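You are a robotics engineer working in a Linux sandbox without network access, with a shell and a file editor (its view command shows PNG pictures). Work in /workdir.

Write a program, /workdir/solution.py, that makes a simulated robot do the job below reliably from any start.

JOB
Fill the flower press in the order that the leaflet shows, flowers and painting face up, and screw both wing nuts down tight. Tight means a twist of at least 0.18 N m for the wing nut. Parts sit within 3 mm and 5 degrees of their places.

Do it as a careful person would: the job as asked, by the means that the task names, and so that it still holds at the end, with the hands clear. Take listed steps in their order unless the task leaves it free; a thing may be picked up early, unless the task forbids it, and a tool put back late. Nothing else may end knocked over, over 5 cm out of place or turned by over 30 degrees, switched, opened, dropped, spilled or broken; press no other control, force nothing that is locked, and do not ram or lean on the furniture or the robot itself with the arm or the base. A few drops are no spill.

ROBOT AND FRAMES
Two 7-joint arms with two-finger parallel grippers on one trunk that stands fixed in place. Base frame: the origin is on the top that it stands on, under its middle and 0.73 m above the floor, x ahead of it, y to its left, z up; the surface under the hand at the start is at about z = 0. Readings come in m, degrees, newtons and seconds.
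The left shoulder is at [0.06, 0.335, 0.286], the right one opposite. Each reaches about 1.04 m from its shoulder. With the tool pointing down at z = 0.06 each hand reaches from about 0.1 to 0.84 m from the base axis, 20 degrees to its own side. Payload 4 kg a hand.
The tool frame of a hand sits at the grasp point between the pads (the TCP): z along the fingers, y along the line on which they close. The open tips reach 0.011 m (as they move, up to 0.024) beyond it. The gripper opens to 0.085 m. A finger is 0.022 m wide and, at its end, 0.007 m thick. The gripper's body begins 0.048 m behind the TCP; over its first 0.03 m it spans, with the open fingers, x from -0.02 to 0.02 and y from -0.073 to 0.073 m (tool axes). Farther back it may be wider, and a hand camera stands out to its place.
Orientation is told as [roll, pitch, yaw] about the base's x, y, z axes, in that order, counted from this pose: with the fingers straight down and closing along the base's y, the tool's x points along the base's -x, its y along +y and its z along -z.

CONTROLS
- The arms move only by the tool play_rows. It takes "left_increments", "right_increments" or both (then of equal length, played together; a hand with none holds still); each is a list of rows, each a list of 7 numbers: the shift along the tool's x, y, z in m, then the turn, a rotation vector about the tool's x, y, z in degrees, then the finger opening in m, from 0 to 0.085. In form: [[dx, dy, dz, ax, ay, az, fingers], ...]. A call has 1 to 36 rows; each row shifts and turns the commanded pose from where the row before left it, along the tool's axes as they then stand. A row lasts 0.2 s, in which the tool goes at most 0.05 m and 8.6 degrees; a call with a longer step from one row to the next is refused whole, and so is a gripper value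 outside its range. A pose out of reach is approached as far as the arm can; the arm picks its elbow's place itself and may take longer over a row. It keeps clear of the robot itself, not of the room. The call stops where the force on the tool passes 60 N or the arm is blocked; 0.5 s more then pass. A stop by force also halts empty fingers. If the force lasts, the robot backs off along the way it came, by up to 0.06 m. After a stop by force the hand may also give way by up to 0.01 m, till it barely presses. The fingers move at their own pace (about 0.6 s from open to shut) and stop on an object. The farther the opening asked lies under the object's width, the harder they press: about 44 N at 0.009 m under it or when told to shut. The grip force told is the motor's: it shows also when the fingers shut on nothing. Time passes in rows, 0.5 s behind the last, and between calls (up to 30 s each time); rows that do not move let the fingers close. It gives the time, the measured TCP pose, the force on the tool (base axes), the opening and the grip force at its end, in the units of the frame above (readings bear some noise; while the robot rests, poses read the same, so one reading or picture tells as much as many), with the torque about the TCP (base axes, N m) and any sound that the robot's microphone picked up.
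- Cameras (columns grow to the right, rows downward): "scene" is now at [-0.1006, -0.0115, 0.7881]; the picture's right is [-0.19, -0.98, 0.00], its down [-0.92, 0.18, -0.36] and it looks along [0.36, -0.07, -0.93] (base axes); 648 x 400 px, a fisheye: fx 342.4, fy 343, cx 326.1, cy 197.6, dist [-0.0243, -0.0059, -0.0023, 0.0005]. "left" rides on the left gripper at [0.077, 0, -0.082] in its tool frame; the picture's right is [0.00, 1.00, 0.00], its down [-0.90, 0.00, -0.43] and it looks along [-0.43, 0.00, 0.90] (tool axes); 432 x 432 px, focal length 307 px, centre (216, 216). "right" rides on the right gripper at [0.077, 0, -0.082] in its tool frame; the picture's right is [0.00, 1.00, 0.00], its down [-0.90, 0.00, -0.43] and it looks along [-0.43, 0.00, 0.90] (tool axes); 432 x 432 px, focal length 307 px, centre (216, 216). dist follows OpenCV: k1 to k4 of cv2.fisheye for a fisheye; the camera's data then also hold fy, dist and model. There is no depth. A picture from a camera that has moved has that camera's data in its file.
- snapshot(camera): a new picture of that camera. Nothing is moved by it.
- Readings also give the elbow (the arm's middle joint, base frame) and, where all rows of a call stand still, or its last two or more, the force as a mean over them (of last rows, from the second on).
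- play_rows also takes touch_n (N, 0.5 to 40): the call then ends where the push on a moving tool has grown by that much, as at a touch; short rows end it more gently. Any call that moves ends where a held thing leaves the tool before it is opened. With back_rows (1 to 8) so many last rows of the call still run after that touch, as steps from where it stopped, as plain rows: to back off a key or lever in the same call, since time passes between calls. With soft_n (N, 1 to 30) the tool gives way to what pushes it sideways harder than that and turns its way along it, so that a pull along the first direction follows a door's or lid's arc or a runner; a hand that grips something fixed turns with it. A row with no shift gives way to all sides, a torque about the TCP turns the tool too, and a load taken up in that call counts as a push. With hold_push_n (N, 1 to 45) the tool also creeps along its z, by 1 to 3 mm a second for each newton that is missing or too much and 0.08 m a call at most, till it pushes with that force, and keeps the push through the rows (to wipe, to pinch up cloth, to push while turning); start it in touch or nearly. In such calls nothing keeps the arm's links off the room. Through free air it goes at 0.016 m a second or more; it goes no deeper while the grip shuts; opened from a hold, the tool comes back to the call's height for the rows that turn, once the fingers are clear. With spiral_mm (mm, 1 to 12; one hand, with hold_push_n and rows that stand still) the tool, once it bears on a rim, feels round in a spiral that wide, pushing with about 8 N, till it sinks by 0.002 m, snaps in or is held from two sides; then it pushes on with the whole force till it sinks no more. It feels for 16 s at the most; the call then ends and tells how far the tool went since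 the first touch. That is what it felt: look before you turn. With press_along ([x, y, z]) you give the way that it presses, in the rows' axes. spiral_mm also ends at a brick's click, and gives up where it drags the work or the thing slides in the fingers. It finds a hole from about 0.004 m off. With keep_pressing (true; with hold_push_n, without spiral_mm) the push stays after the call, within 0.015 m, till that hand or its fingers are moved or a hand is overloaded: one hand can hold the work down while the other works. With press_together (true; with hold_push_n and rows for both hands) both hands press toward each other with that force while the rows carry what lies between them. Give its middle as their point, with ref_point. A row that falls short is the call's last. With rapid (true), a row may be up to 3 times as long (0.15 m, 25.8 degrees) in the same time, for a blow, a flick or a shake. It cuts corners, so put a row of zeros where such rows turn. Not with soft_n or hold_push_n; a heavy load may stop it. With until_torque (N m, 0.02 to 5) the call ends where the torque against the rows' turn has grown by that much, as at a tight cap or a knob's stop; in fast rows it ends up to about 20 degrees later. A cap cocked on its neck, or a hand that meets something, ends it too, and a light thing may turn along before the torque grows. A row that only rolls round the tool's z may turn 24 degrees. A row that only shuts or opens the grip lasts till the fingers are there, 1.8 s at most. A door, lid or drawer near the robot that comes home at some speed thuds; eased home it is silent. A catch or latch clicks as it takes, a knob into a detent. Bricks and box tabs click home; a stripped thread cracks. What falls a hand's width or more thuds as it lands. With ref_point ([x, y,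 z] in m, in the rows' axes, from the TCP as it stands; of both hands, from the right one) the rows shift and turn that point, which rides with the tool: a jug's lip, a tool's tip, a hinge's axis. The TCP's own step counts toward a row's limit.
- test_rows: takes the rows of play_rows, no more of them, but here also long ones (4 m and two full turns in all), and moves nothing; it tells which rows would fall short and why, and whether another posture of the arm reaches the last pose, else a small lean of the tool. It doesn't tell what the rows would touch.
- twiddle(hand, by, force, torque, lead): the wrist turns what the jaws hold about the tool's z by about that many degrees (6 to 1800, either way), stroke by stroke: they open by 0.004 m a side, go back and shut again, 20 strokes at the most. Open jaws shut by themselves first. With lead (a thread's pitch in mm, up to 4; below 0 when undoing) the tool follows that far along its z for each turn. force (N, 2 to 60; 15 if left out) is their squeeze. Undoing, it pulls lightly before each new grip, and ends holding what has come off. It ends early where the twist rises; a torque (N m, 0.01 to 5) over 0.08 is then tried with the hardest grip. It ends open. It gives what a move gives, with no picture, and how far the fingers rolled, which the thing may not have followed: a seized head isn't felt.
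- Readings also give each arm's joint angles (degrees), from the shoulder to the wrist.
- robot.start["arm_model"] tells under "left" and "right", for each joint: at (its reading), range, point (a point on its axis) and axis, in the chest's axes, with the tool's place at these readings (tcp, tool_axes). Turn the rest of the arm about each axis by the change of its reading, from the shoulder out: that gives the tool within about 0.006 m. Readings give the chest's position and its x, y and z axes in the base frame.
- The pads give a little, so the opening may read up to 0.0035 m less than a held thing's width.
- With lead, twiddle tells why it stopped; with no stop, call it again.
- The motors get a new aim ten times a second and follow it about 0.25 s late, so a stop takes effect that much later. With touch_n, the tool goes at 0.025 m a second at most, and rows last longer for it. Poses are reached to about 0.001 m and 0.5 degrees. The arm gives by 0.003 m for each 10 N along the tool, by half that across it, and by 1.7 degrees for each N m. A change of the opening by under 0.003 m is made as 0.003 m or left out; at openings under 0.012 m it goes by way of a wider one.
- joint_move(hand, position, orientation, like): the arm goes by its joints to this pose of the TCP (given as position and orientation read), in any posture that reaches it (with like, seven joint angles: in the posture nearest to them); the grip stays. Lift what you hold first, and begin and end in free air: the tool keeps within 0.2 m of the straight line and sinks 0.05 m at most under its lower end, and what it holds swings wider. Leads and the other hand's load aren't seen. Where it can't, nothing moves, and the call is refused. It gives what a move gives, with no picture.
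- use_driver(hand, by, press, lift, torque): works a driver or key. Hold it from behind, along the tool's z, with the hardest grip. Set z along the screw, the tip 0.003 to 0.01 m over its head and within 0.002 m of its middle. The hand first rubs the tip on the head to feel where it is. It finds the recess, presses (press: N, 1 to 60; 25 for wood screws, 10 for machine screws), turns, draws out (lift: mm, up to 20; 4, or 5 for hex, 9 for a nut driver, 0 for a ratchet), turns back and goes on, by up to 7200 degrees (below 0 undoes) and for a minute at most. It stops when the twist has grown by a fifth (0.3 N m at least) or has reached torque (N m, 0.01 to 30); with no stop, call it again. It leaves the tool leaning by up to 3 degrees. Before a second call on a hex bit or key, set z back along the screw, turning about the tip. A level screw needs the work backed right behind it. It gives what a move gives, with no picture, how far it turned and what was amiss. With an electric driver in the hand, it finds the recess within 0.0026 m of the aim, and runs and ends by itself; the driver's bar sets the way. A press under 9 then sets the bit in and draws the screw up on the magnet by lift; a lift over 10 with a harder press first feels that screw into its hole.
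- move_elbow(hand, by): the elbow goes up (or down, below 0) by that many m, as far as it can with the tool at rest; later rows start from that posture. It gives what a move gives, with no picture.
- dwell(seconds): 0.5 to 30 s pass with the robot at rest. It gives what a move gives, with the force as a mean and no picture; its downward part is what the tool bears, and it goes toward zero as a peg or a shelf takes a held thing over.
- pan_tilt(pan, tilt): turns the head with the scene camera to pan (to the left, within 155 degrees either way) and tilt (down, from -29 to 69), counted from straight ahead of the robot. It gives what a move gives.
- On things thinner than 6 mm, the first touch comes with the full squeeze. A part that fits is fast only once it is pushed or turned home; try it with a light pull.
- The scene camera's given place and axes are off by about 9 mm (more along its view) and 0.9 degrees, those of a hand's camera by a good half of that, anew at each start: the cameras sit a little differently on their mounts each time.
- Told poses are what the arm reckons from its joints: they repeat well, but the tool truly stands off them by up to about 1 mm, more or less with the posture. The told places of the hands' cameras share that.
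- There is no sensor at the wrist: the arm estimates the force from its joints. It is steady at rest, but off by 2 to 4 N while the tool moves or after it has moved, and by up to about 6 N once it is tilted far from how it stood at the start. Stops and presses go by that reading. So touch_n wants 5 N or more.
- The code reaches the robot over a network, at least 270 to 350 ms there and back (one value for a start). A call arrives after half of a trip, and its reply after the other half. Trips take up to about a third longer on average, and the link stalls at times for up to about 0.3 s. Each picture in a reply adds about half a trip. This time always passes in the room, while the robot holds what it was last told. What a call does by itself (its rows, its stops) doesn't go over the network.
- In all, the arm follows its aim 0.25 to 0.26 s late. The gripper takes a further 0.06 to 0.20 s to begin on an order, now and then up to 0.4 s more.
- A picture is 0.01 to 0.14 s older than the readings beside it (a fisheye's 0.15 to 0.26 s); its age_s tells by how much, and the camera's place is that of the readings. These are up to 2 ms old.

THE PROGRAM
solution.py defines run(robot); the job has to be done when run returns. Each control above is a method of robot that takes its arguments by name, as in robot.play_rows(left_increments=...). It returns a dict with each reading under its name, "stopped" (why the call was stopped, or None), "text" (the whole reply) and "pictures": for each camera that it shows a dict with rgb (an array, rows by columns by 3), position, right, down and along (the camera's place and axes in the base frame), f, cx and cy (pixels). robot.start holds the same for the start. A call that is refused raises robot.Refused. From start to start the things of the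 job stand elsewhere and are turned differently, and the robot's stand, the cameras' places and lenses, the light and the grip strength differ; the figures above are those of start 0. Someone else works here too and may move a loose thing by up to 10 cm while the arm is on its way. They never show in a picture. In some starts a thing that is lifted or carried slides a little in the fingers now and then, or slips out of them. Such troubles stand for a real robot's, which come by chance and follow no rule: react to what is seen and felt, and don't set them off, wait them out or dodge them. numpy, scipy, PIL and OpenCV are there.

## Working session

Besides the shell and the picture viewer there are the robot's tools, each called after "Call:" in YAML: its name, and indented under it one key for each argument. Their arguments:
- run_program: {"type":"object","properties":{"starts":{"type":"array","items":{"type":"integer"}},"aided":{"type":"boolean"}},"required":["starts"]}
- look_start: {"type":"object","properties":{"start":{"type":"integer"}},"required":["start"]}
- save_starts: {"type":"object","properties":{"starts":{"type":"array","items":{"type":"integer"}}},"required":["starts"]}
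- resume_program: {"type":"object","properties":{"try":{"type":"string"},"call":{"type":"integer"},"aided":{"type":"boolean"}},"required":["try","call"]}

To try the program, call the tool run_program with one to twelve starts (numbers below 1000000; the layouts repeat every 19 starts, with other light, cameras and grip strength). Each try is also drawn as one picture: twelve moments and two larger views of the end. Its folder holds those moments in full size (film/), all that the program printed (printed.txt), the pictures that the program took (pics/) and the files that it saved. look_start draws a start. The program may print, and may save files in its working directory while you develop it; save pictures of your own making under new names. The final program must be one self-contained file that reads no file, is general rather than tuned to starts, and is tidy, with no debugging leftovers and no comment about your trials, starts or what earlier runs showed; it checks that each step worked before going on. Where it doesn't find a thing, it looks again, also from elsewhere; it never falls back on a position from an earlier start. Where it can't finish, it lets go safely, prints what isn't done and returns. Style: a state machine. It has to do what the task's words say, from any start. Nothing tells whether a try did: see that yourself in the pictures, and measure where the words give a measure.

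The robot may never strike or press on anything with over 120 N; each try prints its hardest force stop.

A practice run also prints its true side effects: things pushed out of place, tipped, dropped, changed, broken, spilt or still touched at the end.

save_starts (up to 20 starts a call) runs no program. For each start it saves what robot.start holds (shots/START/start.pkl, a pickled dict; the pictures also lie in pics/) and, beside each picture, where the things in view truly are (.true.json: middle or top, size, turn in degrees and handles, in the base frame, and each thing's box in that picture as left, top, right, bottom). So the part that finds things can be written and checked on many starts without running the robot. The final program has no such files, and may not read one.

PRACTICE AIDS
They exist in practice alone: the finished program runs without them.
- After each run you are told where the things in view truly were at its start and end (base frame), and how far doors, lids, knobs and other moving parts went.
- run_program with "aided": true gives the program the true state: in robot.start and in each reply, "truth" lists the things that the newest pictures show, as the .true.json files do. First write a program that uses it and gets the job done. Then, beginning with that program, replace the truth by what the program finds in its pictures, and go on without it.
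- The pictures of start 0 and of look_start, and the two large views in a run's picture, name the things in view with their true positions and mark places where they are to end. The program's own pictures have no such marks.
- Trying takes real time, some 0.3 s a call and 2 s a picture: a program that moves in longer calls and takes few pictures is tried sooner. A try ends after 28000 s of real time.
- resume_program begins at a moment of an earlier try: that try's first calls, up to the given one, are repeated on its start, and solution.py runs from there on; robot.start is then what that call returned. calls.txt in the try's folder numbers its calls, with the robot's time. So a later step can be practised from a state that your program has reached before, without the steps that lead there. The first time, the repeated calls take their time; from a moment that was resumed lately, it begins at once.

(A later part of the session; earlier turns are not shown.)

```bash
cd /workdir && wc -l src/*.py dev.py && cat build.sh && cat src/a_head.py
```

```text
  193 src/a_head.py
  298 src/b_vision.py
   64 src/c_calib.py
  209 src/c_find.py
   49 src/c_leaflet.py
  202 src/d_arm.py
  108 src/e_plan.py
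  528 src/f_job.py
   76 dev.py
 1727 total
#!/bin/bash
# usage: build.sh [tail files]
cd /workdir; cat src/[a-z]_*.py "$@" > solution.py; python3 -m py_compile solution.py
"""Fill the flower press in the leaflet's order and screw both wing nuts tight.

Parts are found by colour and size, then measured by fitting their outlines to the
hand cameras' pictures. Poses are 4x4 matrices in the base frame; lengths are in m.
A flat part's frame lies in the middle of its top face, x along it, z up.
"""
import copy
import itertools
from dataclasses import dataclass

import cv2
import numpy as np
from scipy.optimize import least_squares, linear_sum_assignment
from scipy.spatial.transform import Rotation


# ---------------------------------------------------------------- the kit

@dataclass(frozen=True)
class Kind:
    name: str
    size: tuple             # length, width, height of the face
    tint: tuple             # log(red/green), log(blue/green), each less the table's
    mark: tuple = ()        # x and y span of a patch that has more paint than its opposite
    rounding: float = 0.0   # of its edges; a rounded board is measured by its silhouette
    feet: float = 0.0       # how far the silhouette ends above the table


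WOOD, STEEL = (0.50, -0.30), (0.27, 0.04)
BLOTTER = (0.150, 0.050, 0.003)
BLOOM = ((0.022, 0.040), (-0.012, 0.012))
DAISY = Kind("daisy blotter", BLOTTER, (0.04, 0.25), BLOOM)
FERN = Kind("fern blotter", BLOTTER, (0.50, 0.13), ((-0.032, -0.018), (0.008, 0.015)))
PANSY = Kind("pansy blotter", BLOTTER, (0.31, -0.38), BLOOM)
POPPY = Kind("poppy blotter", BLOTTER, (0.06, -0.18), BLOOM)
PAD = Kind("corrugated pad", (0.150, 0.050, 0.004), WOOD)
TOP = Kind("top board", (0.164, 0.056, 0.011), WOOD, ((-0.035, 0.035), (-0.0215, -0.0185)))
BASE = Kind("press base", (0.1644, 0.0565, 0.016), WOOD, rounding=0.001, feet=0.0035)
BLOCK = Kind("peg block", (0.1044, 0.0403, 0.011), WOOD, rounding=0.001)
WASHER = Kind("washer", (0.023, 0.023, 0.002), STEEL)
NUT = Kind("wing nut", (0.033, 0.0138, 0.008), STEEL)
BLOTTERS = (DAISY, FERN, PANSY, POPPY)
SHEETS = (*BLOTTERS, PAD)
RINGS = (WASHER, NUT)

REST_HEIGHT = 0.016         # the sheets lie this high on their drying rests
HOLE_X, HOLE_RADIUS, BORE_RADIUS = 0.062, 0.0042, 0.0035
BOLT_RADIUS, BOLT_CHAMFER, BOLT_LENGTH = 0.003, 0.00085, 0.051
PEG_X, PEG_HEIGHT = 0.030, 0.021
BOLTS = (-HOLE_X, HOLE_X)
WING_CREST = ((0.008, 0.0055), (0.0095, 0.0085), (0.011, 0.0097), (0.0125, 0.01), (0.014, 0.0093))


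# ---------------------------------------------------------------- poses

UP = np.array([0.0, 0.0, 1.0])


def pose(rotation=np.eye(3), position=(0, 0, 0)):
    matrix = np.eye(4)
    matrix[:3, :3], matrix[:3, 3] = rotation, position
    return matrix


def shift(x=0.0, y=0.0, z=0.0):
    return pose(position=(x, y, z))


def turn(yaw=0.0, pitch=0.0, roll=0.0):
    return pose(Rotation.from_euler("xyz", [roll, pitch, yaw], degrees=True).as_matrix())


def nudged(frame, step):
    """The frame after a small shift and rotation vector (radians) in its own axes."""
    return frame @ pose(cv2.Rodrigues(np.array(step[3:6], float))[0], step[:3])


def step_between(start, end):
    relative = inverse(start) @ end
    return np.r_[relative[:3, 3], Rotation.from_matrix(relative[:3, :3]).as_rotvec()]


def inverse(frame):
    return pose(frame[:3, :3].T, -frame[:3, :3].T @ frame[:3, 3])


def apply(frame, points):
    return np.asarray(points, float) @ frame[:3, :3].T + frame[:3, 3]


def unit(vectors):
    return vectors / (np.linalg.norm(vectors, axis=-1, keepdims=True) + 1e-12)


def heading(frame):
    return np.degrees(np.arctan2(frame[1, 0], frame[0, 0]))


def slope(frame):
    return np.degrees(np.arccos(min(1.0, abs(frame[2, 2]))))


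def levelled(frame):
    return shift(*frame[:3, 3]) @ turn(heading(frame))


def raised(frame, by):
    return shift(z=by) @ frame


def at_height(frame, height):
    return raised(frame, height - frame[2, 3])


def same_way(frame, other):
    """The frame, turned half round if its x then points more like the other's."""
    return frame if frame[:3, 0] @ other[:3, 0] > 0 else frame @ turn(180)


def apart(first, second):
    """Level distance between two frames."""
    return np.linalg.norm(first[:2, 3] - second[:2, 3])


def grid(xs, ys, z=0.0):
    x, y = np.meshgrid(xs, ys)
    return np.dstack([x, y, np.full_like(x, z, dtype=float)])


@dataclass
class Box:
    frame: np.ndarray
    low: tuple
    high: tuple

    def corners(self):
        return apply(self.frame, list(itertools.product(*zip(self.low, self.high))))

    def covers(self, place):
        """Whether this x, y lies within the box, seen from above."""
        local = apply(inverse(self.frame), [*place[:2], self.frame[2, 3]])[:2]
        return bool(np.all((local > self.low[:2]) & (local < self.high[:2])))

    def distance(self, points):
        local = apply(inverse(self.frame), points)
        return np.linalg.norm(local - np.clip(local, self.low, self.high), axis=-1).min()

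    def hides(self, points, eye):
        to_box = inverse(self.frame)
        start = apply(to_box, points)
        way = apply(to_box, eye) - start + 1e-12
        first, second = (self.low - start) / way, (self.high - start) / way
        enter, leave = np.minimum(first, second).max(-1), np.maximum(first, second).min(-1)
        return (enter < leave) & (leave > 0) & (enter < 1)


def slab(frame, size, margin=0.0):
    """The box that a flat part fills, with a margin round its sides."""
    x, y = size[0] / 2 + margin, size[1] / 2 + margin
    return Box(frame, (-x, -y, -size[2]), (x, y, 0.0))


# ---------------------------------------------------------------- the gripper

TOOL_DOWN = pose(np.diag([-1.0, 1.0, -1.0]))
CAMERA_IN_TOOL = pose(Rotation.from_euler("ZXY", [90, -25.48, 0], degrees=True).as_matrix(),
                      (0.077, 0.0, -0.0815))
FINGER_HALF_WIDTH = 0.011
WIDE_OPEN = 0.085


def tip_reach(opening):
    """How far the fingertips stand beyond the TCP."""
    return np.interp(opening, [0.0, 0.015, 0.03, 0.04, 0.05, 0.06, 0.072, 0.085],
                     [0.0239, 0.0242, 0.0235, 0.0225, 0.0211, 0.0188, 0.0155, 0.0109])


def finger_boxes(tool, opening):
    """Generous boxes round the pads, the finger links and the gripper's body."""
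    tip, inner = tip_reach(opening), opening / 2
    boxes = [Box(tool, (-0.022, -0.075, -0.09), (0.022, 0.075, -0.046))]
    for side in (tool, tool @ turn(180)):
        boxes += [Box(side, (-0.0125, inner - 0.0008, -0.05), (0.0125, inner + 0.010, tip + 0.001)),
                  Box(side, (-0.015, inner, -0.05), (0.015, inner + 0.019, tip - 0.014)),
                  Box(side, (-0.021, inner - 0.003, -0.06), (0.021, inner + 0.04, tip - 0.038))]
    return boxes



def hand_boxes(tool, opening):
    """The fingers, the gripper's body, the camera and the wrist."""
    return finger_boxes(tool, opening) + [Box(tool, (0.0, -0.025, -0.115), (0.1, 0.025, -0.068)),
                                          Box(tool, (-0.045, -0.045, -0.3), (0.045, 0.045, -0.085))]
```

```bash
cd /workdir && cat src/d_arm.py
```

```text
# ---------------------------------------------------------------- the arms

SHOULDER = np.array([0.06, 0.335, 0.286])
UPPER_ARM, WRIST_TO_TCP = 0.42, 0.3095
NEAREST, FARTHEST = 0.257, 0.712    # of the wrist from the shoulder
USUAL_POSTURE = np.array([-45, 15, 0, 98, 0, 67, 140])
MOST_ROWS = 36
TOUCH = 6.0                         # N


class Trouble(Exception):
    """A step didn't work out; the state machine decides how to go on."""


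class Slipped(Trouble):
    """The part has left the fingers."""


class PressMoved(Trouble):
    def __init__(self):
        super().__init__("the press isn't where it was")


def tool_at(x, y, z, yaw, pitch=0.0, roll=0.0):
    return shift(x, y, z) @ turn(yaw, pitch, roll) @ TOOL_DOWN


class Arm:
    """One arm with its gripper and camera. It keeps track of the commanded pose, aim."""

    def __init__(self, robot, name):
        self.robot, self.name, self.side = robot, name, 1 if name == "left" else -1
        self.shoulder = SHOULDER * [1, self.side, 1]
        self.reply = robot.start
        self.aim = self.measured()
        self.opening = WIDE_OPEN
        self.holding = False
        self.mount = np.zeros(7)
        self.table = None
        self.view = None
        self.parked = False

    def reading(self, name):
        return self.reply[f"{self.name}_{name}"]

    def measured(self):
        return tool_at(*self.reading("position"), *self.reading("orientation")[::-1])

    def look(self):
        """Takes a picture at rest. Its camera data tell the tool's pose best, so aim follows them."""
        picture = self.robot.snapshot(camera=self.name)["pictures"][self.name]
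        self.view = View(picture, self.mount, self.reading("grip_width"), self.table)
        self.aim = self.view.tool
        return self.view

    # -- reach

    def wrist(self, tool):
        return tool[:3, 3] - WRIST_TO_TCP * tool[:3, 2] - self.shoulder

    def bearing(self, tool):
        x, y, _ = self.wrist(tool)
        return np.degrees(np.arctan2(y, x))

    def twist(self, tool):
        """The tool's yaw against the arm's bearing, within the span of the last joint."""
        return (self.side * (heading(tool @ TOOL_DOWN) - self.bearing(tool)) + 48) % 360 - 48

    def twisted(self, x, y, z, twist, pitch=0.0):
        """The tool pose at this place that has about this twist."""
        bearing = self.bearing(tool_at(x, y, z, 0))
        return tool_at(x, y, z, bearing + self.side * twist, pitch)

    def strain(self, tool):
        """0 for an easy pose, more towards the joints' limits, infinite beyond them."""
        stretch, twist = np.linalg.norm(self.wrist(tool)), self.twist(tool)
        if not (NEAREST < stretch < FARTHEST and -32 < twist < 296
                and np.linalg.norm(self.wrist(tool) - UPPER_ARM * UP) > 0.35):
            return np.inf
        return (max(0, NEAREST + 0.025 - stretch, stretch - FARTHEST + 0.06) / 0.025
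                + max(0, 10 - twist, twist - 275) / 25)

    def coordinates(self, tool):
        roll, pitch, _ = Rotation.from_matrix((tool @ TOOL_DOWN)[:3, :3]).as_euler("xyz", degrees=True)
        return np.r_[tool[:3, 3], self.bearing(tool) + self.side * self.twist(tool), pitch, roll]

    def clear_of_shoulder(self, tool):
        """The pose, pushed outwards till the elbow needn't fold too far or tip over the shoulder."""
        wrist = self.wrist(tool)
        room = max(0, (NEAREST - 0.002) ** 2 - wrist[2] ** 2, 0.365 ** 2 - (wrist[2] - UPPER_ARM) ** 2)
        return shift(*unit(wrist[:2]) * max(0, np.sqrt(room) - np.linalg.norm(wrist[:2]))) @ tool

    def path(self, goals, pace, start=None):
        """Tool poses through the goals, one for each row, pace m apart at most."""
        poses = [self.aim if start is None else start]
        for goal in goals:
            first, last = self.coordinates(poses[-1]), self.coordinates(goal)
            if np.linalg.norm(step_between(poses[-1], goal)[3:]) < np.radians(12):
                last[3] = first[3] + (last[3] - first[3] + 180) % 360 - 180
            change = last - first
            count = int(max(np.linalg.norm(change[:3]) / pace, np.abs(change[3:]).sum() / 8.2)) + 1
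            way = [self.clear_of_shoulder(tool_at(*(first + change * i / count))) for i in range(1, count)]
            for tool in (*way, goal):
                before, step = poses[-1], step_between(poses[-1], tool)
                parts = int(np.linalg.norm(step[:3]) / (1.3 * pace)) + 1
                poses += [nudged(before, step * i / parts) for i in range(1, parts)] + [tool]
        return poses

    def rows(self, poses):
        steps = [step_between(start, end) for start, end in zip(poses, poses[1:])]
        return [[*step[:3].tolist(), *np.degrees(step[3:]).tolist(), self.opening] for step in steps]

    def reaches(self, goals):
        """Asks the robot whether the arm gets through these poses from where it is."""
        poses = self.path(goals, 0.03)
        poses = poses[:-1:len(poses) // (MOST_ROWS - 1) + 1] + poses[-1:]
        reply = self.robot.test_rows(**{f"{self.name}_increments": self.rows(poses)})
        return "fall short" not in reply["text"]

    # -- moving

    def play(self, poses, **options):
        """Plays the rows through these poses. Gives why the arm stopped early, or None."""
        self.parked = False
        for first in range(0, len(poses) - 1, MOST_ROWS):
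            part = poses[first:first + MOST_ROWS + 1]
            self.reply = self.robot.play_rows(**{f"{self.name}_increments": self.rows(part)}, **options)
            self.aim, stopped = part[-1], self.reply["stopped"]
            if stopped or not self.is_at(self.aim):
                self.aim = self.measured()
            if self.holding and not self.grips():
                self.holding = False
                raise Slipped("the part has slipped out of the fingers")
            if stopped:
                return stopped
        return None

    def is_at(self, tool):
        off = step_between(tool, self.measured())
        return np.linalg.norm(off[:3]) < 0.0025 and np.linalg.norm(off[3:]) < np.radians(1.3)

    def go(self, *goals, pace=0.035):
        """Moves through free air and comes to rest at the last goal."""
        for ahead in (goals, goals[-1:]):
            stopped = self.play(self.path(ahead, pace) + [goals[-1]] * 2)
            if stopped:
                raise Trouble(stopped)
            if self.is_at(goals[-1]):
                return
        raise Trouble(f"the {self.name} arm doesn't reach its goal")

    def travel(self, goal, height):
        """Rises to this height, crosses over and sinks to the goal."""
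        height = max(height, goal[2, 3])
        way = [at_height(self.aim, height)] if self.aim[2, 3] < height - 0.005 else []
        if goal[2, 3] < height - 0.005:
            way.append(at_height(goal, height))
        self.go(*way, goal)

    def hop(self, goal):
        """Makes a correction too small for the arm to follow, by way of a little lift."""
        self.play([self.aim, raised(goal, 0.005), raised(goal, 0.005), goal, goal, goal])

    def feel(self, goal, force=TOUCH):
        """Moves slowly towards the goal; tells whether something was touched on the way."""
        return self.play(self.path([goal], 0.005) + [goal], touch_n=force) is not None

    def roll(self, angle, push):
        """Turns clockwise while it pushes down with this force; gives the torque against the turn."""
        count = int(np.ceil(abs(angle) / 20))
        rows = [[0, 0, 0, 0, 0, angle / count, self.opening] for _ in range(count)]
        rows += [[0, 0, 0, 0, 0, 0, self.opening]] * (2 if count else 4)
        self.reply = self.robot.play_rows(**{f"{self.name}_increments": rows}, hold_push_n=push)
        self.aim = self.measured()
        if self.reply["stopped"]:
            raise Trouble(self.reply["stopped"])
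        return self.reading("moment")[2]

    def set_fingers(self, opening):
        self.holding = self.holding and opening <= self.opening
        self.opening = float(np.clip(opening, 0, WIDE_OPEN))
        self.play([self.aim] * 3)

    def grips(self):
        return (self.reading("finger_force") > 4
                and self.reading("grip_width") > self.opening + 0.0007)

    def park(self):
        """Takes the hand out of the way and the arm back to its usual posture."""
        if self.parked:
            return
        x, y, z = 0.33, 0.62 * self.side, 0.26
        goal, twist = self.twisted(x, y, z, 40), self.twist(self.aim)
        wound_up = twist < 20 and self.reading("joint angles")[6] < 0
        self.travel(self.twisted(x, y, z, twist) if wound_up else goal, 0.14)
        if np.abs(self.reading("joint angles") - USUAL_POSTURE).max() > 60:
            self.reply = self.robot.joint_move(hand=self.name, position=[x, y, z], like=USUAL_POSTURE.tolist(),
                                               orientation=[0, 0, heading(goal @ TOOL_DOWN)])
            self.aim = self.measured()
        self.parked = True
```

```bash
cd /workdir && cat src/e_plan.py
```

```text
# ---------------------------------------------------------------- planning

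CARRY_HEIGHT = 0.105        # of a carried part's underside
PITCHES = (-24, -16, -8, 0, 8, 16, 22, 28)


@dataclass
class Grip:
    arm: Arm
    hold: np.ndarray        # the tool's pose in the part's frame
    target: np.ndarray      # the part's place, in the frame of the press
    cost: float

    @property
    def bolt(self):
        return self.target[0, 3]


@dataclass
class Turning:
    arm: Arm
    end: float              # the tool's yaw at the end of each stroke
    strokes: int = 0
    tight: bool = False


def over_nut(nut, yaw, clearance):
    """The upright tool pose with the shut fingertips this far above a nut's hub."""
    return tool_at(*nut[:2, 3], nut[2, 3] + clearance + tip_reach(0), yaw)


def hold_on(kind, part, yaw, pitch):
    """The tool's pose, in the part's frame, for taking the part across its width."""
    width, thickness = kind.size[1:]
    corner = FINGER_HALF_WIDTH * np.sin(np.radians(abs(pitch)))
    floor = 0.0095 if part[2, 3] - thickness > 0.012 else 0.003 if kind is TOP else 0.0
    depth = min({WASHER: 0.0038, NUT: 0.0055}.get(kind, thickness + 0.0025), part[2, 3] - floor - corner)
    return tool_at(0, 0, -depth, yaw, pitch) @ shift(z=-tip_reach(width))


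def tips_below(kind, hold):
    """How far the fingertips stand out below a part that is held like this."""
    corners = [[x, 0, tip_reach(kind.size[1])] for x in (-FINGER_HALF_WIDTH, FINGER_HALF_WIDTH)]
    return max(0.0, -kind.size[2] - apply(hold, corners)[:, 2].min())


def side_looks(grip, kind, placed, press, model):
    """Tool poses, one to either side of the press, at which the camera sees past the held part."""
    arm, looks = grip.arm, []
    along = levelled(placed @ grip.hold @ TOOL_DOWN)[:3, :3]

    def merit(part):
        view = arm.view.moved_to(part @ grip.hold, kind.size[1])
        outline = model(apply(inverse(press), view.eye))
        seen = view.sees(apply(press, outline.point), [slab(part, kind.size, 0.003)], border=12)
        bolts = [seen[outline.label == label].mean() for label in ("bolt+", "bolt-") if label in outline.label]
        return min(bolts) + seen.mean() - 0.15 * arm.strain(view.tool) - 6 * part[2, 3]

    for side in (1, -1):
        parts = [at_height(shift(*along @ [back, side * aside, 0]) @ placed, height + kind.size[2])
                 for back in np.arange(-0.03, 0.08, 0.015) for aside in (0.07, 0.085, 0.1)
                 for height in (CARRY_HEIGHT, CARRY_HEIGHT + 0.025)]
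        parts = [part for part in parts if np.isfinite(arm.strain(part @ grip.hold))]
        best = [part @ grip.hold for part in sorted(parts, key=merit, reverse=True)[:12:3]]
        looks += itertools.islice((tool for tool in best if arm.reaches([tool])), 1)
    return sorted(looks, key=lambda look: apart(look, arm.aim))


def camera_over(tool, place):
    """The tool pose, shifted level till its camera stands over this x, y."""
    return shift(*(place[:2] - (tool @ CAMERA_IN_TOOL)[:2, 3])) @ tool


def bolt_looks(arm, tool, tip):
    """Pairs of poses, turned like the tool, that show a bolt's tip from opposite sides; the best first."""
    def cost(look):
        view = arm.view.moved_to(look, arm.opening)
        ring = Box(look, (-0.018, -0.012, 0.0), (0.018, 0.012, 0.03))
        return arm.strain(look) if view.sees(tip[None], [ring], border=25)[0] else np.inf

    pairs = []
    for yaw, away in itertools.product(range(0, 180, 30), (0.055, 0.04)):
        aside = levelled(tool)[:3, :3] @ apply(turn(yaw), [0, away, 0])
        pair = [arm.clear_of_shoulder(camera_over(tool, tip + side * aside)) for side in (1, -1)]
        askew = np.linalg.norm(np.mean([(look @ CAMERA_IN_TOOL)[:2, 3] for look in pair], 0) - tip[:2])
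        pairs.append((sum(map(cost, pair)) / 4 + 60 * askew - 20 * apart(*pair) + min(yaw, 180 - yaw) / 300, pair))
    return [sorted(pair, key=lambda look: apart(look, arm.aim))
            for cost, pair in sorted(pairs, key=lambda pair: pair[0]) if np.isfinite(cost)]


def crowding(tool, opening, obstacles):
    """0 where the hand keeps well clear of these points, more the nearer it comes."""
    if not len(obstacles):
        return 0.0
    return 3 * max(0.0, 1 - min(box.distance(obstacles) for box in hand_boxes(tool, opening)) / 0.015)


def vantages(arm, place, distance):
    """Tool poses from which the camera looks down on this place, with what each costs."""
    for twist, pitch in itertools.product(range(0, 281, 20), (0, 12, 24)):
        tool = arm.twisted(*place[:2], 0, twist, pitch)
        camera = tool @ CAMERA_IN_TOOL
        eye = place - distance * camera[:3, :3] @ unit(np.array([0, -0.15, 1]))
        tool = shift(*(eye - camera[:3, 3])) @ tool
        turning = abs(arm.twist(tool) - arm.twist(arm.aim))
        yield arm.strain(tool) + turning / 300 + (24 - pitch) / 100, tool
```

```bash
cd /workdir && sed -n 1,290p src/f_job.py
```

```text
# ---------------------------------------------------------------- the job

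TRIES_PER_STEP = 4
WING_OPENING, OVER_WINGS = 0.03, 0.013
RUNNING_PUSH, HOLDING_PUSH = 10, 44    # N
TIGHT = 0.32                # N m; well over what is asked, as the reading is rough
MOST_STROKES = 24


class Job:
    """A state machine. Each state is a method that gives the next state, or None at the end."""

    def __init__(self, robot):
        self.robot = robot
        self.arms = (Arm(robot, "left"), Arm(robot, "right"))
        self.leaflet = None
        self.places = {}        # kind: where parts of it were last seen
        self.press = None       # the base's frame; the pictures' heads point along its x
        self.layers = []        # what lies on the base
        self.bare = {WASHER: list(BOLTS), NUT: list(BOLTS)}     # the bolts that still lack one
        self.steps = []         # the parts still to be put on
        self.nuts = {}          # bolt: the frame of the nut on it, in that of the press
        self.slack = []         # the bolts whose nuts are next to be screwed down
        self.idle_torques = [0.08]
        self.turning = None
        self.part = None        # the frame of the part in work, where it was found
        self.grip = None
        self.trouble, self.troubles = None, 0

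    def run(self):
        state = self.read_leaflet
        while state:
            try:
                state = state()
            except (Trouble, self.robot.Refused) as trouble:
                print(f"{state.__name__}: {trouble}")
                self.trouble, self.troubles = trouble, self.troubles + 1
                state = self.recover if self.troubles < TRIES_PER_STEP else None

    @property
    def kind(self):
        return self.steps[0]

    @property
    def stack(self):
        return sum(kind.size[2] for kind in self.layers)

    # -- looking for things

    def blinds(self):
        return [Box(self.leaflet, (-0.01, -0.22, -0.2), (0.31, 0.22, 0.004))]

    def obstacles(self):
        """Points on the leaflet's lower half and on the bolts."""
        points = [apply(self.leaflet, grid(np.arange(0, 0.3, 0.015), np.arange(-0.21, 0.211, 0.015)))]
        if self.press is not None:
            points.append(apply(self.press, [[x, 0, z] for x in (-HOLE_X, HOLE_X)
                                             for z in np.linspace(0, BOLT_LENGTH, 6)]))
        return np.vstack([each.reshape(-1, 3) for each in points])

    def use(self, arm):
        """Makes room for this arm."""
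        for other in self.arms:
            if other is not arm:
                other.park()
        return arm

    def overview(self, pan=0, tilt=54):
        for arm in self.arms:
            arm.park()
        self.robot.pan_tilt(pan=pan, tilt=tilt)
        return View(self.robot.snapshot(camera="scene")["pictures"]["scene"])

    def look_at(self, place, distance=0.26, arms=None):
        """A hand camera's view of this point, from whichever arm gets there more easily."""
        obstacles = self.obstacles()
        options = sorted(((cost + 0.5 * arm.parked + np.linalg.norm(place - arm.shoulder), arm, tool)
                          for arm in arms or self.arms for cost, tool in vantages(arm, place, distance)
                          if np.isfinite(cost)), key=lambda option: option[0])
        for _, arm, tool in options:
            if not crowding(tool, WIDE_OPEN, obstacles) and self.use(arm).reaches([tool]):
                arm.opening = WIDE_OPEN
                arm.travel(tool, 0.12)
                return arm.look()
        return None

    def loose_parts(self, view, kind):
        """Frames of the parts of this kind in the view that aren't on the press."""
        frames = [fit.frame for fit in spot_parts(view, kind, self.blinds())]
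        if kind is not BASE and self.press is not None:
            frames = [frame for frame in frames if apart(frame, self.press) > 0.03]
        if kind.mark:
            frames = [head_first(view, frame, kind) for frame in frames]
        return [frame for frame in frames if frame is not None]

    def search_places(self, kind):
        """Where to look: where it was last, where the head's camera sees it, then everywhere."""
        landmark = BLOCK if kind in RINGS else kind
        yield from (frame[:3, 3] for frame in self.places.get(kind, []))
        yield from (frame[:3, 3] for frame in likely_places(self.overview(), landmark, self.blinds()))
        for index, y in enumerate(np.linspace(0.68, -0.58, 8)):
            yield from (np.array([x, y, 0.01]) for x in (0.2, 0.4)[::(-1) ** index])

    def find(self, kind):
        """The frame of a loose part of this kind, measured by a hand's camera."""
        for place in self.search_places(kind):
            view = self.look_at(place)
            frames = self.loose_parts(view, kind) if view else []
            if frames:
                frames.sort(key=lambda frame: np.linalg.norm(frame[:3, 3] - place))
                unseen = [old for old in self.places.get(kind, []) if kind in RINGS
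                          and all(apart(old, frame) > 0.06 for frame in frames)]
                self.places[kind] = frames + unseen
                return frames[0]
        raise Trouble(f"the {kind.name} isn't found")

    # -- getting ready

    def read_leaflet(self):
        for pan, tilt in ((0, 54), (0, 44), (15, 50), (-15, 50)):
            view = self.overview(pan, tilt)
            self.leaflet = find_leaflet(view)
            layers = None if self.leaflet is None else read_order(view, self.leaflet)
            if layers:
                self.steps = [*layers, WASHER, WASHER, NUT, NUT]
                self.places = {kind: likely_places(view, kind, self.blinds())
                               for kind in (*SHEETS, TOP, BASE, BLOCK)}
                self.places[WASHER], self.places[NUT] = self.places[BLOCK][:2], self.places[BLOCK][:2]
                return self.calibrate_cameras
        raise Trouble("the leaflet can't be read")

    def calibrate_cameras(self):
        """Each hand looks at the sheets on its side from all round, which shows how its camera sits."""
        for arm in self.arms:
            if arm.table is not None:
                continue
            sheets = [frame[:3, 3] for kind in SHEETS for frame in self.places[kind][:4 if kind is PAD else 1]]
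            own = sorted(sheets, key=lambda place: -arm.side * place[1])[:3 + self.troubles % 2]
            if not own:
                raise Trouble("no sheets are seen")
            away = np.mean(own, 0)[:2] - arm.shoulder[:2]
            middle = arm.shoulder[:2] + unit(away) * max(np.linalg.norm(away), 0.23)
            views = []
            for aside, height, twist, pitch in ((0.06, 0.18, 15, 0), (-0.06, 0.18, 85, 0), (0.06, 0.18, 155, 0),
                                                (-0.06, 0.18, 225, 0), (0.06, 0.15, 120, 0), (-0.06, 0.12, 15, 20)):
                tool = arm.twisted(middle[0], middle[1] + arm.side * aside, height, twist, pitch)
                self.use(arm).go(arm.clear_of_shoulder(tool))
                views.append(arm.look())
            result = calibrate(views, self.blinds())
            if result is None:
                raise Trouble(f"the {arm.name} camera's views don't agree")
            arm.mount, found = result
            arm.table = np.median([view.table for view in views], 0)
            for kind in {kind for kind, _ in found}:
                frames = [frame for other, frame in found if other is kind]
                if kind.mark:
                    ways = [head_first(view, frames[0], kind) for view in views]
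                    frames = [way for way in ways if way is not None][:1] or frames
                self.places[kind] = frames
        return self.find_press

    def find_press(self):
        """Finds the base, and settles which way the pictures' heads are to point on it."""
        self.find(TOP)
        self.press = self.find(BASE)
        def effort(yaw):
            return sum(min([grip.cost for grip in self.grips(kind, self.places[kind][0], [turn(yaw)])] + [20])
                       for kind in (*BLOTTERS, TOP) if self.places[kind])
        self.press = self.press @ turn(min((0, 180), key=effort))
        return self.next_step

    # -- choosing a grip

    def grips(self, kind, part, targets):
        """The ways to take this part to one of these targets that the arms can reach, the best first."""
        obstacles, found = self.obstacles(), []
        yaws = range(0, 360, 30 if kind is WASHER else 180)
        for arm, yaw, pitch in itertools.product(self.arms, yaws, PITCHES[3:] if kind in RINGS else PITCHES):
            hold = hold_on(kind, part, yaw, pitch)
            cost = arm.strain(part @ hold) + abs(pitch - (14 if kind is WASHER else 6)) / (30 if pitch > 0 else 18)
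            if kind in RINGS and np.isfinite(cost):
                above = camera_over(raised(part @ hold, 0.07), part[:3, 3])
                cost += min(arm.strain(above), 3) / 2 + crowding(above, WIDE_OPEN, obstacles)
            if np.isfinite(cost):
                cost += crowding(part @ hold, kind.size[1] + 0.014, obstacles) + apart(part, pose(position=arm.shoulder))
                for target in targets:
                    placing = self.placed(kind, target) @ hold
                    found.append(Grip(arm, hold, target, cost + apart(part, placing)
                                      + arm.strain(placing) + arm.strain(raised(placing, 0.07))))
        return sorted((grip for grip in found if np.isfinite(grip.cost)), key=lambda grip: grip.cost)

    def placed(self, kind=None, target=None):
        """The frame that a part, by default the one in work, is to have on the press."""
        kind, target = kind or self.kind, self.grip.target if target is None else target
        under = self.stack + (WASHER.size[2] if kind is NUT else 0)
        return raised(levelled(self.press) @ target, under + kind.size[2])

    def next_step(self):
        self.troubles = 0
        return self.plan_turning if self.slack else self.find_part if self.steps else self.finish

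    def find_part(self):
        self.part = self.find(self.kind)
        return self.plan

    def plan(self):
        if self.kind in RINGS:
            targets = [shift(x) @ turn(yaw) for x in self.bare[self.kind] for yaw in range(0, 360, 30)]
        else:
            targets = [turn(0)] if self.kind.mark else [turn(0), turn(180)]
        grips = self.grips(self.kind, self.part, targets)[:12]
        for self.grip in grips + (self.grips(self.kind, self.part, [turn(180)]) if self.kind.mark else []):
            taking, placing = self.part @ self.grip.hold, self.placed() @ self.grip.hold
            if self.use(self.grip.arm).reaches([raised(taking, 0.09), taking, raised(taking, 0.09),
                                                raised(placing, 0.09), placing]):
                return self.approach
        raise Trouble(f"no arm can take the {self.kind.name} to the press")

    # -- picking up

    def approach(self):
        arm, kind = self.grip.arm, self.kind
        arm.opening = kind.size[1] + 0.014
        tool = raised(self.part @ self.grip.hold, 0.07 if kind in RINGS else 0.085)
        arm.travel(arm.clear_of_shoulder(camera_over(tool, self.part[:3, 3])) if kind in RINGS else tool, 0.12)
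        fit = measure_part(arm.look(), kind, self.part, self.blinds())
        if fit is None or apart(fit.frame, self.part) > 0.008:
            raise Trouble(f"the {kind.name} isn't where it was")
        self.part = same_way(fit.frame, self.part)
        return self.take

    def take(self):
        arm, kind = self.grip.arm, self.kind
        width, taking = kind.size[1], self.part @ self.grip.hold
        from_above = arm.view
        arm.go(at_height(taking, min(arm.aim[2, 3], taking[2, 3] + 0.07)), raised(taking, 0.016))
        if arm.feel(taking):
            raise Trouble(f"a finger has met something beside the {kind.name}")
        if kind in RINGS:
            # A second view tells how deep the ring will sit in the fingers.
            fit = fit_outline([from_above, arm.look()], part_model(kind), self.part,
                              play(0.002, 0.002, 0.3, 0.3), (5, 3, 2, 2))
            self.last_press=[fit]
            if not has_edges(kind, fit):
                raise Trouble(f"the {kind.name} isn't between the fingers")
            self.grip.hold = inverse(fit.frame) @ arm.aim
        arm.set_fingers(0 if kind is NUT else width - 0.004)
        if not (arm.grips() and -0.0045 < arm.reading("grip_width") - width < 0.003):
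            raise Trouble(f"the fingers have missed the {kind.name}")
        arm.holding = True
        self.places[kind] = self.places[kind][1:]
        arm.go(raised(taking, 0.008), pace=0.008)
        return self.carry_ring if kind in RINGS else self.carry

    # -- putting on

    def measure_hold(self, view):
        """Measures how the part sits in the fingers; gives its frame."""
        guess = view.tool @ inverse(self.grip.hold)
        attempts = ((play(0.004, 0.003, 5, 2), (7, 4, 2.5, 2)), (play(0.015, 0.01, 15, 4), (30, 20, 12, 7, 4, 2.5, 2)))
        if self.kind in RINGS:
            attempts = ((play(0.002, 0.0003, 1, 0.3), (5, 3, 2, 2)), (play(0.005, 0.002, 10, 0.3), (14, 9, 5, 3, 2)))
        for slack, reaches in attempts:
            fit = fit_outline([view], part_model(self.kind), guess, slack, reaches)
            if shows_held(self.kind, fit):
                self.grip.hold = inverse(fit.frame) @ view.tool
                return fit.frame
        raise Trouble(f"the {self.kind.name} can't be made out in the fingers")

    def measure_press(self, views):
        """Measures the base anew; tells whether it was found near where it stood."""
        guess = at_height(levelled(self.press), BASE.size[2])
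        fits = [fit_outline([view], press_model(self.stack, self.bare[NUT]), guess, play(0.005, 0.002, 0.25, 3))
                for view in views]
        self.last_press=fits
        frames = [fit.frame for fit in fits if shows_press(fit)]
        if frames:
            self.press = nudged(frames[0], step_between(frames[0], frames[-1]) / 2)
        return bool(frames)

    def carry(self):
        """Brings the part beside the press, where one picture shows both, on either side."""
        arm, views = self.grip.arm, []
        for tool in side_looks(self.grip, self.kind, self.placed(), self.press,
                               press_model(self.stack, self.bare[NUT])):
            arm.travel(tool, tool[2, 3])
            views.append(arm.look())
            views[-1].blinds.append(slab(self.measure_hold(views[-1]), self.kind.size, 0.002))
```

```bash
cd /workdir && sed -n 290,530p src/f_job.py
```

```text
            views[-1].blinds.append(slab(self.measure_hold(views[-1]), self.kind.size, 0.002))
        if not self.measure_press(views):
            raise PressMoved()
        return self.line_up

    def carry_ring(self):
        """Brings a washer or nut to the press and measures its bolt's tip from two sides."""
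        arm, x = self.grip.arm, self.grip.bolt
        tool = at_height(self.placed(), CARRY_HEIGHT) @ self.grip.hold
        looks = next((pair for pair in bolt_looks(arm, tool, apply(self.press, [x, 0, BOLT_LENGTH]))[:6]
                      if arm.reaches(pair)), None)
        if looks is None:
            raise Trouble("the bolt can't be looked at")
        views = []
        for look in looks:
            arm.travel(look, look[2, 3])
            views.append(arm.look())
            views[-1].blinds.append(slab(self.measure_hold(views[-1]), self.kind.size, 0.002))
        board = measure_board(views, [raised(self.press, self.stack)])
        self.last_press=[measure_board.last]
        if board is None:
            raise PressMoved()
        bolt = measure_bolt(views, board @ shift(x, 0, -self.stack), self.stack)
        self.last_press+=[bolt]
        if not bolt.shows("", 25, 0.5):
            raise Trouble("the bolt's tip can't be made out")
        self.press = bolt.frame @ shift(-x)
        return self.line_up

    def miss(self, held, wanted):
        """How far the held part's holes are off their places, seen from above."""
        holes = [[x, 0, -self.kind.size[2]] for x in ((0,) if self.kind in RINGS else BOLTS)]
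        return np.linalg.norm((apply(held, holes) - apply(wanted, holes))[:, :2], axis=1).max()

    def line_up(self):
        arm = self.grip.arm
        over = at_height(self.placed(), self.press[2, 3] + BOLT_LENGTH + 0.004 + self.kind.size[2])
        arm.go(raised(over @ self.grip.hold, 0.015), over @ self.grip.hold)
        for _ in range(6):
            held = self.measure_hold(arm.look())
            self.last_miss=self.miss(held, over)
            if self.miss(held, over) < (0.00045 if self.kind in RINGS else 0.0006) and slope(held) < 1.5:
                break
            arm.hop(nudged(arm.aim, 0.7 * step_between(arm.aim, over @ self.grip.hold)))
        return self.set_nut if self.kind is NUT else self.thread

    def thread(self):
        """Lowers the part over the bolts' tips, and sees that they haven't pushed it askew."""
        arm, hold = self.grip.arm, self.grip.hold
        touched = arm.feel(raised(arm.aim, -0.004 - self.kind.size[2] - (0.001 if self.kind is WASHER else 0.004)))
        self.measure_hold(arm.look())
        moved = step_between(inverse(hold), inverse(self.grip.hold))
        self.last_moved=moved
        if touched or np.linalg.norm(moved[3:5]) > np.radians(2) or abs(moved[2]) > 0.002:
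            raise Trouble(f"the {self.kind.name} has met a bolt's tip")
        return self.lay_down

    def lay_down(self):
        arm, kind = self.grip.arm, self.kind
        gap = tips_below(kind, self.grip.hold) + 0.0012
        goal = at_height(arm.aim, (self.placed() @ self.grip.hold)[2, 3] + gap)
        if arm.feel(goal) and arm.aim[2, 3] > goal[2, 3] + 0.004:
            raise Trouble(f"the {kind.name} sticks on the bolts")
        arm.set_fingers(kind.size[1] + 0.014)
        arm.go(raised(arm.aim, 0.09))
        return self.check_washer if kind is WASHER else self.check_layer

    def check_layer(self):
        view, kind = self.grip.arm.look(), self.kind
        fit = fit_outline([view], lambda eye: Outline.join(slab_outline(kind, eye)), self.placed(),
                          play(0.001, 0.0004, 0.15, 0.7), (4, 2.5, 2), bolt_boxes(self.press))
        off = step_between(self.placed(), fit.frame)
        self.last_check=(0,fit,off)
        if not (fit.shows("", 40, 0.55) and fit.shows("end", 6) and np.abs(off[:3]).max() < 0.003):
            raise Trouble(f"the {kind.name} doesn't lie flat in the press")
        self.layers.append(self.steps.pop(0))
        return self.next_step

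    def check_washer(self):
        fit = fit_outline([self.grip.arm.look()], part_model(WASHER), self.placed(),
                          play(0.001, 0.0004, 0.2, 0.2), (4, 2.5, 2), bolt_boxes(self.press))
        self.last_check=(0,fit,step_between(self.placed(), fit.frame))
        if not (fit.shows("rim", 12, 0.5) and apart(fit.frame, self.placed()) < 0.003):
            raise Trouble("the washer doesn't lie on the top board")
        self.bare[self.steps.pop(0)].remove(self.grip.bolt)
        return self.next_step

    def set_nut(self):
        """Lowers the nut till the bolt, which enters its bore a little way, bears it."""
        arm = self.grip.arm
        touched = arm.feel(raised(arm.aim, -0.011))
        nut = self.measure_hold(arm.look())
        sunk = self.press[2, 3] + BOLT_LENGTH + NUT.size[2] - nut[2, 3]
        self.last_moved=np.r_[0,0,sunk,0,0,np.radians(slope(nut))]
        if not (touched and sunk > 0.002):
            raise Trouble("the nut doesn't go onto the bolt")
        arm.set_fingers(NUT.size[1] + 0.014)
        arm.go(raised(arm.aim, 0.04))
        self.bare[self.steps.pop(0)].remove(self.grip.bolt)
        self.nuts[self.grip.bolt] = inverse(self.press) @ levelled(nut)
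        self.slack.append(self.grip.bolt)
        if not self.steps:
            self.slack += [bolt for bolt in BOLTS if bolt not in self.slack]
        return self.next_step

    # -- screwing down

    @property
    def nut(self):
        """The frame of the nut that is being screwed down."""
        return self.press @ self.nuts[self.slack[0]]

    @property
    def gap(self):
        """How high that nut stands above its washer."""
        return self.nuts[self.slack[0]][2, 3] - NUT.size[2] - WASHER.size[2] - self.stack

    def plan_turning(self):
        """Chooses an arm, and a half turn that it can make over the nut, and goes there."""
        obstacles, options = self.obstacles()[:-12], []
        for arm, twist in itertools.product(self.arms, range(75, 200, 20)):
            end = arm.bearing(over_nut(self.nut, 0, 0)) + arm.side * twist - 98
            sweep = [over_nut(self.nut, end + back, 0) for back in range(0, 196, 39)]
            cost = max(arm.strain(tool) + crowding(tool, WING_OPENING, obstacles) for tool in sweep)
            options.append((cost + 0.5 * arm.parked + abs(twist - 135) / 100, arm, end, sweep))
        for cost, arm, end, sweep in sorted(options, key=lambda option: option[0]):
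            if np.isfinite(cost) and self.use(arm).reaches([raised(sweep[0], 0.03)]):
                arm.opening = WING_OPENING
                arm.travel(over_nut(self.nut, end, OVER_WINGS), 0.13)
                if arm.reaches(sweep):
                    self.turning = Turning(arm, end)
                    return self.inspect_nut
        raise Trouble("no arm can turn the nut")

    def inspect_nut(self):
        """Measures the press and the nut from two sides, before and after rolling the hand back."""
        arm, end, bolt = self.turning.arm, self.turning.end, self.slack[0]
        views = [arm.look()]
        arm.go(over_nut(self.nut, end + 180, OVER_WINGS))
        views.append(arm.look())
        board = measure_board(views, [self.press @ shift(bolt) @ turn(yaw) @ shift(-bolt, 0, self.stack)
                                      for yaw in range(4, -30, -4)])
        if board is None:
            raise PressMoved()
        guess, self.press = self.nut, raised(board, -self.stack)
        nut = measure_nut(views, shift(*(self.nut - guess)[:2, 3]) @ guess)
        if nut is None:
            raise Trouble("the nut isn't on its bolt")
        self.nuts[bolt] = inverse(self.press) @ nut
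        if not self.turning.tight:
            return self.pinch_wings
        if self.gap > 0.002:
            raise Trouble("the nut has jammed above its washer")
        arm.go(raised(arm.aim, 0.03))
        self.slack.pop(0)
        return self.next_step

    def pinch_wings(self):
        """Takes the wings just above the hub and the bolt's tip, which will bear the fingertips."""
        arm, end = self.turning.arm, self.turning.end
        yaw = end + 15 + (heading(self.nut) - end - 15) % 180
        clearance = 0.002 + max(0.0, self.press[2, 3] + BOLT_LENGTH - self.nut[2, 3])
        arm.go(over_nut(self.nut, yaw, OVER_WINGS), over_nut(self.nut, yaw, clearance))
        arm.set_fingers(0)
        if not 0.0015 < arm.reading("grip_width") < 0.008:
            raise Trouble("the fingers have missed the nut's wings")
        return self.tighten if self.gap < 0.002 else self.run_down

    @property
    def stroke_left(self):
        return (heading(self.turning.arm.aim @ TOOL_DOWN) - self.turning.end + 90) % 360 - 90

    def run_down(self):
        """One stroke with the nut well above its washer."""
        arm = self.turning.arm
        arm.roll(0, RUNNING_PUSH)
        self.last_turn=(0,[],0,0,0)
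        for step in [self.stroke_left / 2] * 2:
            self.idle_torques.append(arm.roll(step, RUNNING_PUSH))
        return self.end_stroke

    def tighten(self):
        """One stroke in steps, till the torque is there. The push keeps the press from turning along."""
        arm, torques = self.turning.arm, []
        idle = np.clip(np.mean(self.idle_torques), 0.0, 0.15)
        arm.roll(0, HOLDING_PUSH)
        while self.stroke_left > 3 and not self.turning.tight:
            step = 10 if max(torques[-2:], default=1) > 0.17 else 30
            torques.append(arm.roll(min(step, self.stroke_left), HOLDING_PUSH) - idle)
            self.turning.tight = len(torques) > 2 and np.mean(torques[-3:]) > TIGHT
        self.last_turn=(idle,torques,arm.aim[2,3],arm.reading("grip_width"),0)
        return self.end_stroke

    def end_stroke(self):
        arm = self.turning.arm
        arm.roll(0, 2)
        arm.set_fingers(WING_OPENING)
        arm.go(over_nut(self.nut, heading(arm.aim @ TOOL_DOWN), OVER_WINGS))
        self.turning.strokes += 1
        if self.turning.strokes > MOST_STROKES and not self.turning.tight:
            raise Trouble("the nut doesn't get tight")
        return self.inspect_nut

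    # -- troubles

    def recover(self):
        for arm in self.arms:
            if not arm.parked:
                if not arm.holding:
                    arm.set_fingers(max(arm.opening, arm.reading("grip_width") + 0.012))
                arm.go(at_height(arm.aim, max(arm.aim[2, 3], 0.15)))
                arm.look()
        if self.press is None:
            return self.read_leaflet if not self.steps else self.calibrate_cameras
        return self.find_press_again if isinstance(self.trouble, PressMoved) else self.go_on

    def find_press_again(self):
        top, free = (self.layers or [BASE])[-1], [arm for arm in self.arms if not arm.holding]
        for aside in ((0, 0), (0, 0.1), (0, -0.1), (0.1, 0), (-0.1, 0)):
            view = self.look_at(self.press[:3, 3] + [*aside, self.stack], 0.3, free)
            frame = view and spot_press(view, top, self.stack, self.bare[NUT], self.blinds())
            if frame is not None:
                self.press = same_way(frame, self.press)
                return self.go_on
        raise PressMoved()

    def go_on(self):
        if any(arm.holding for arm in self.arms):
            self.use(self.grip.arm)
            return self.carry_ring if self.kind in RINGS else self.carry
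        return self.plan_turning if self.slack else self.find_part

    def finish(self):
        for arm in self.arms:
            arm.park()


def run(robot):
    Job(robot).run()
```

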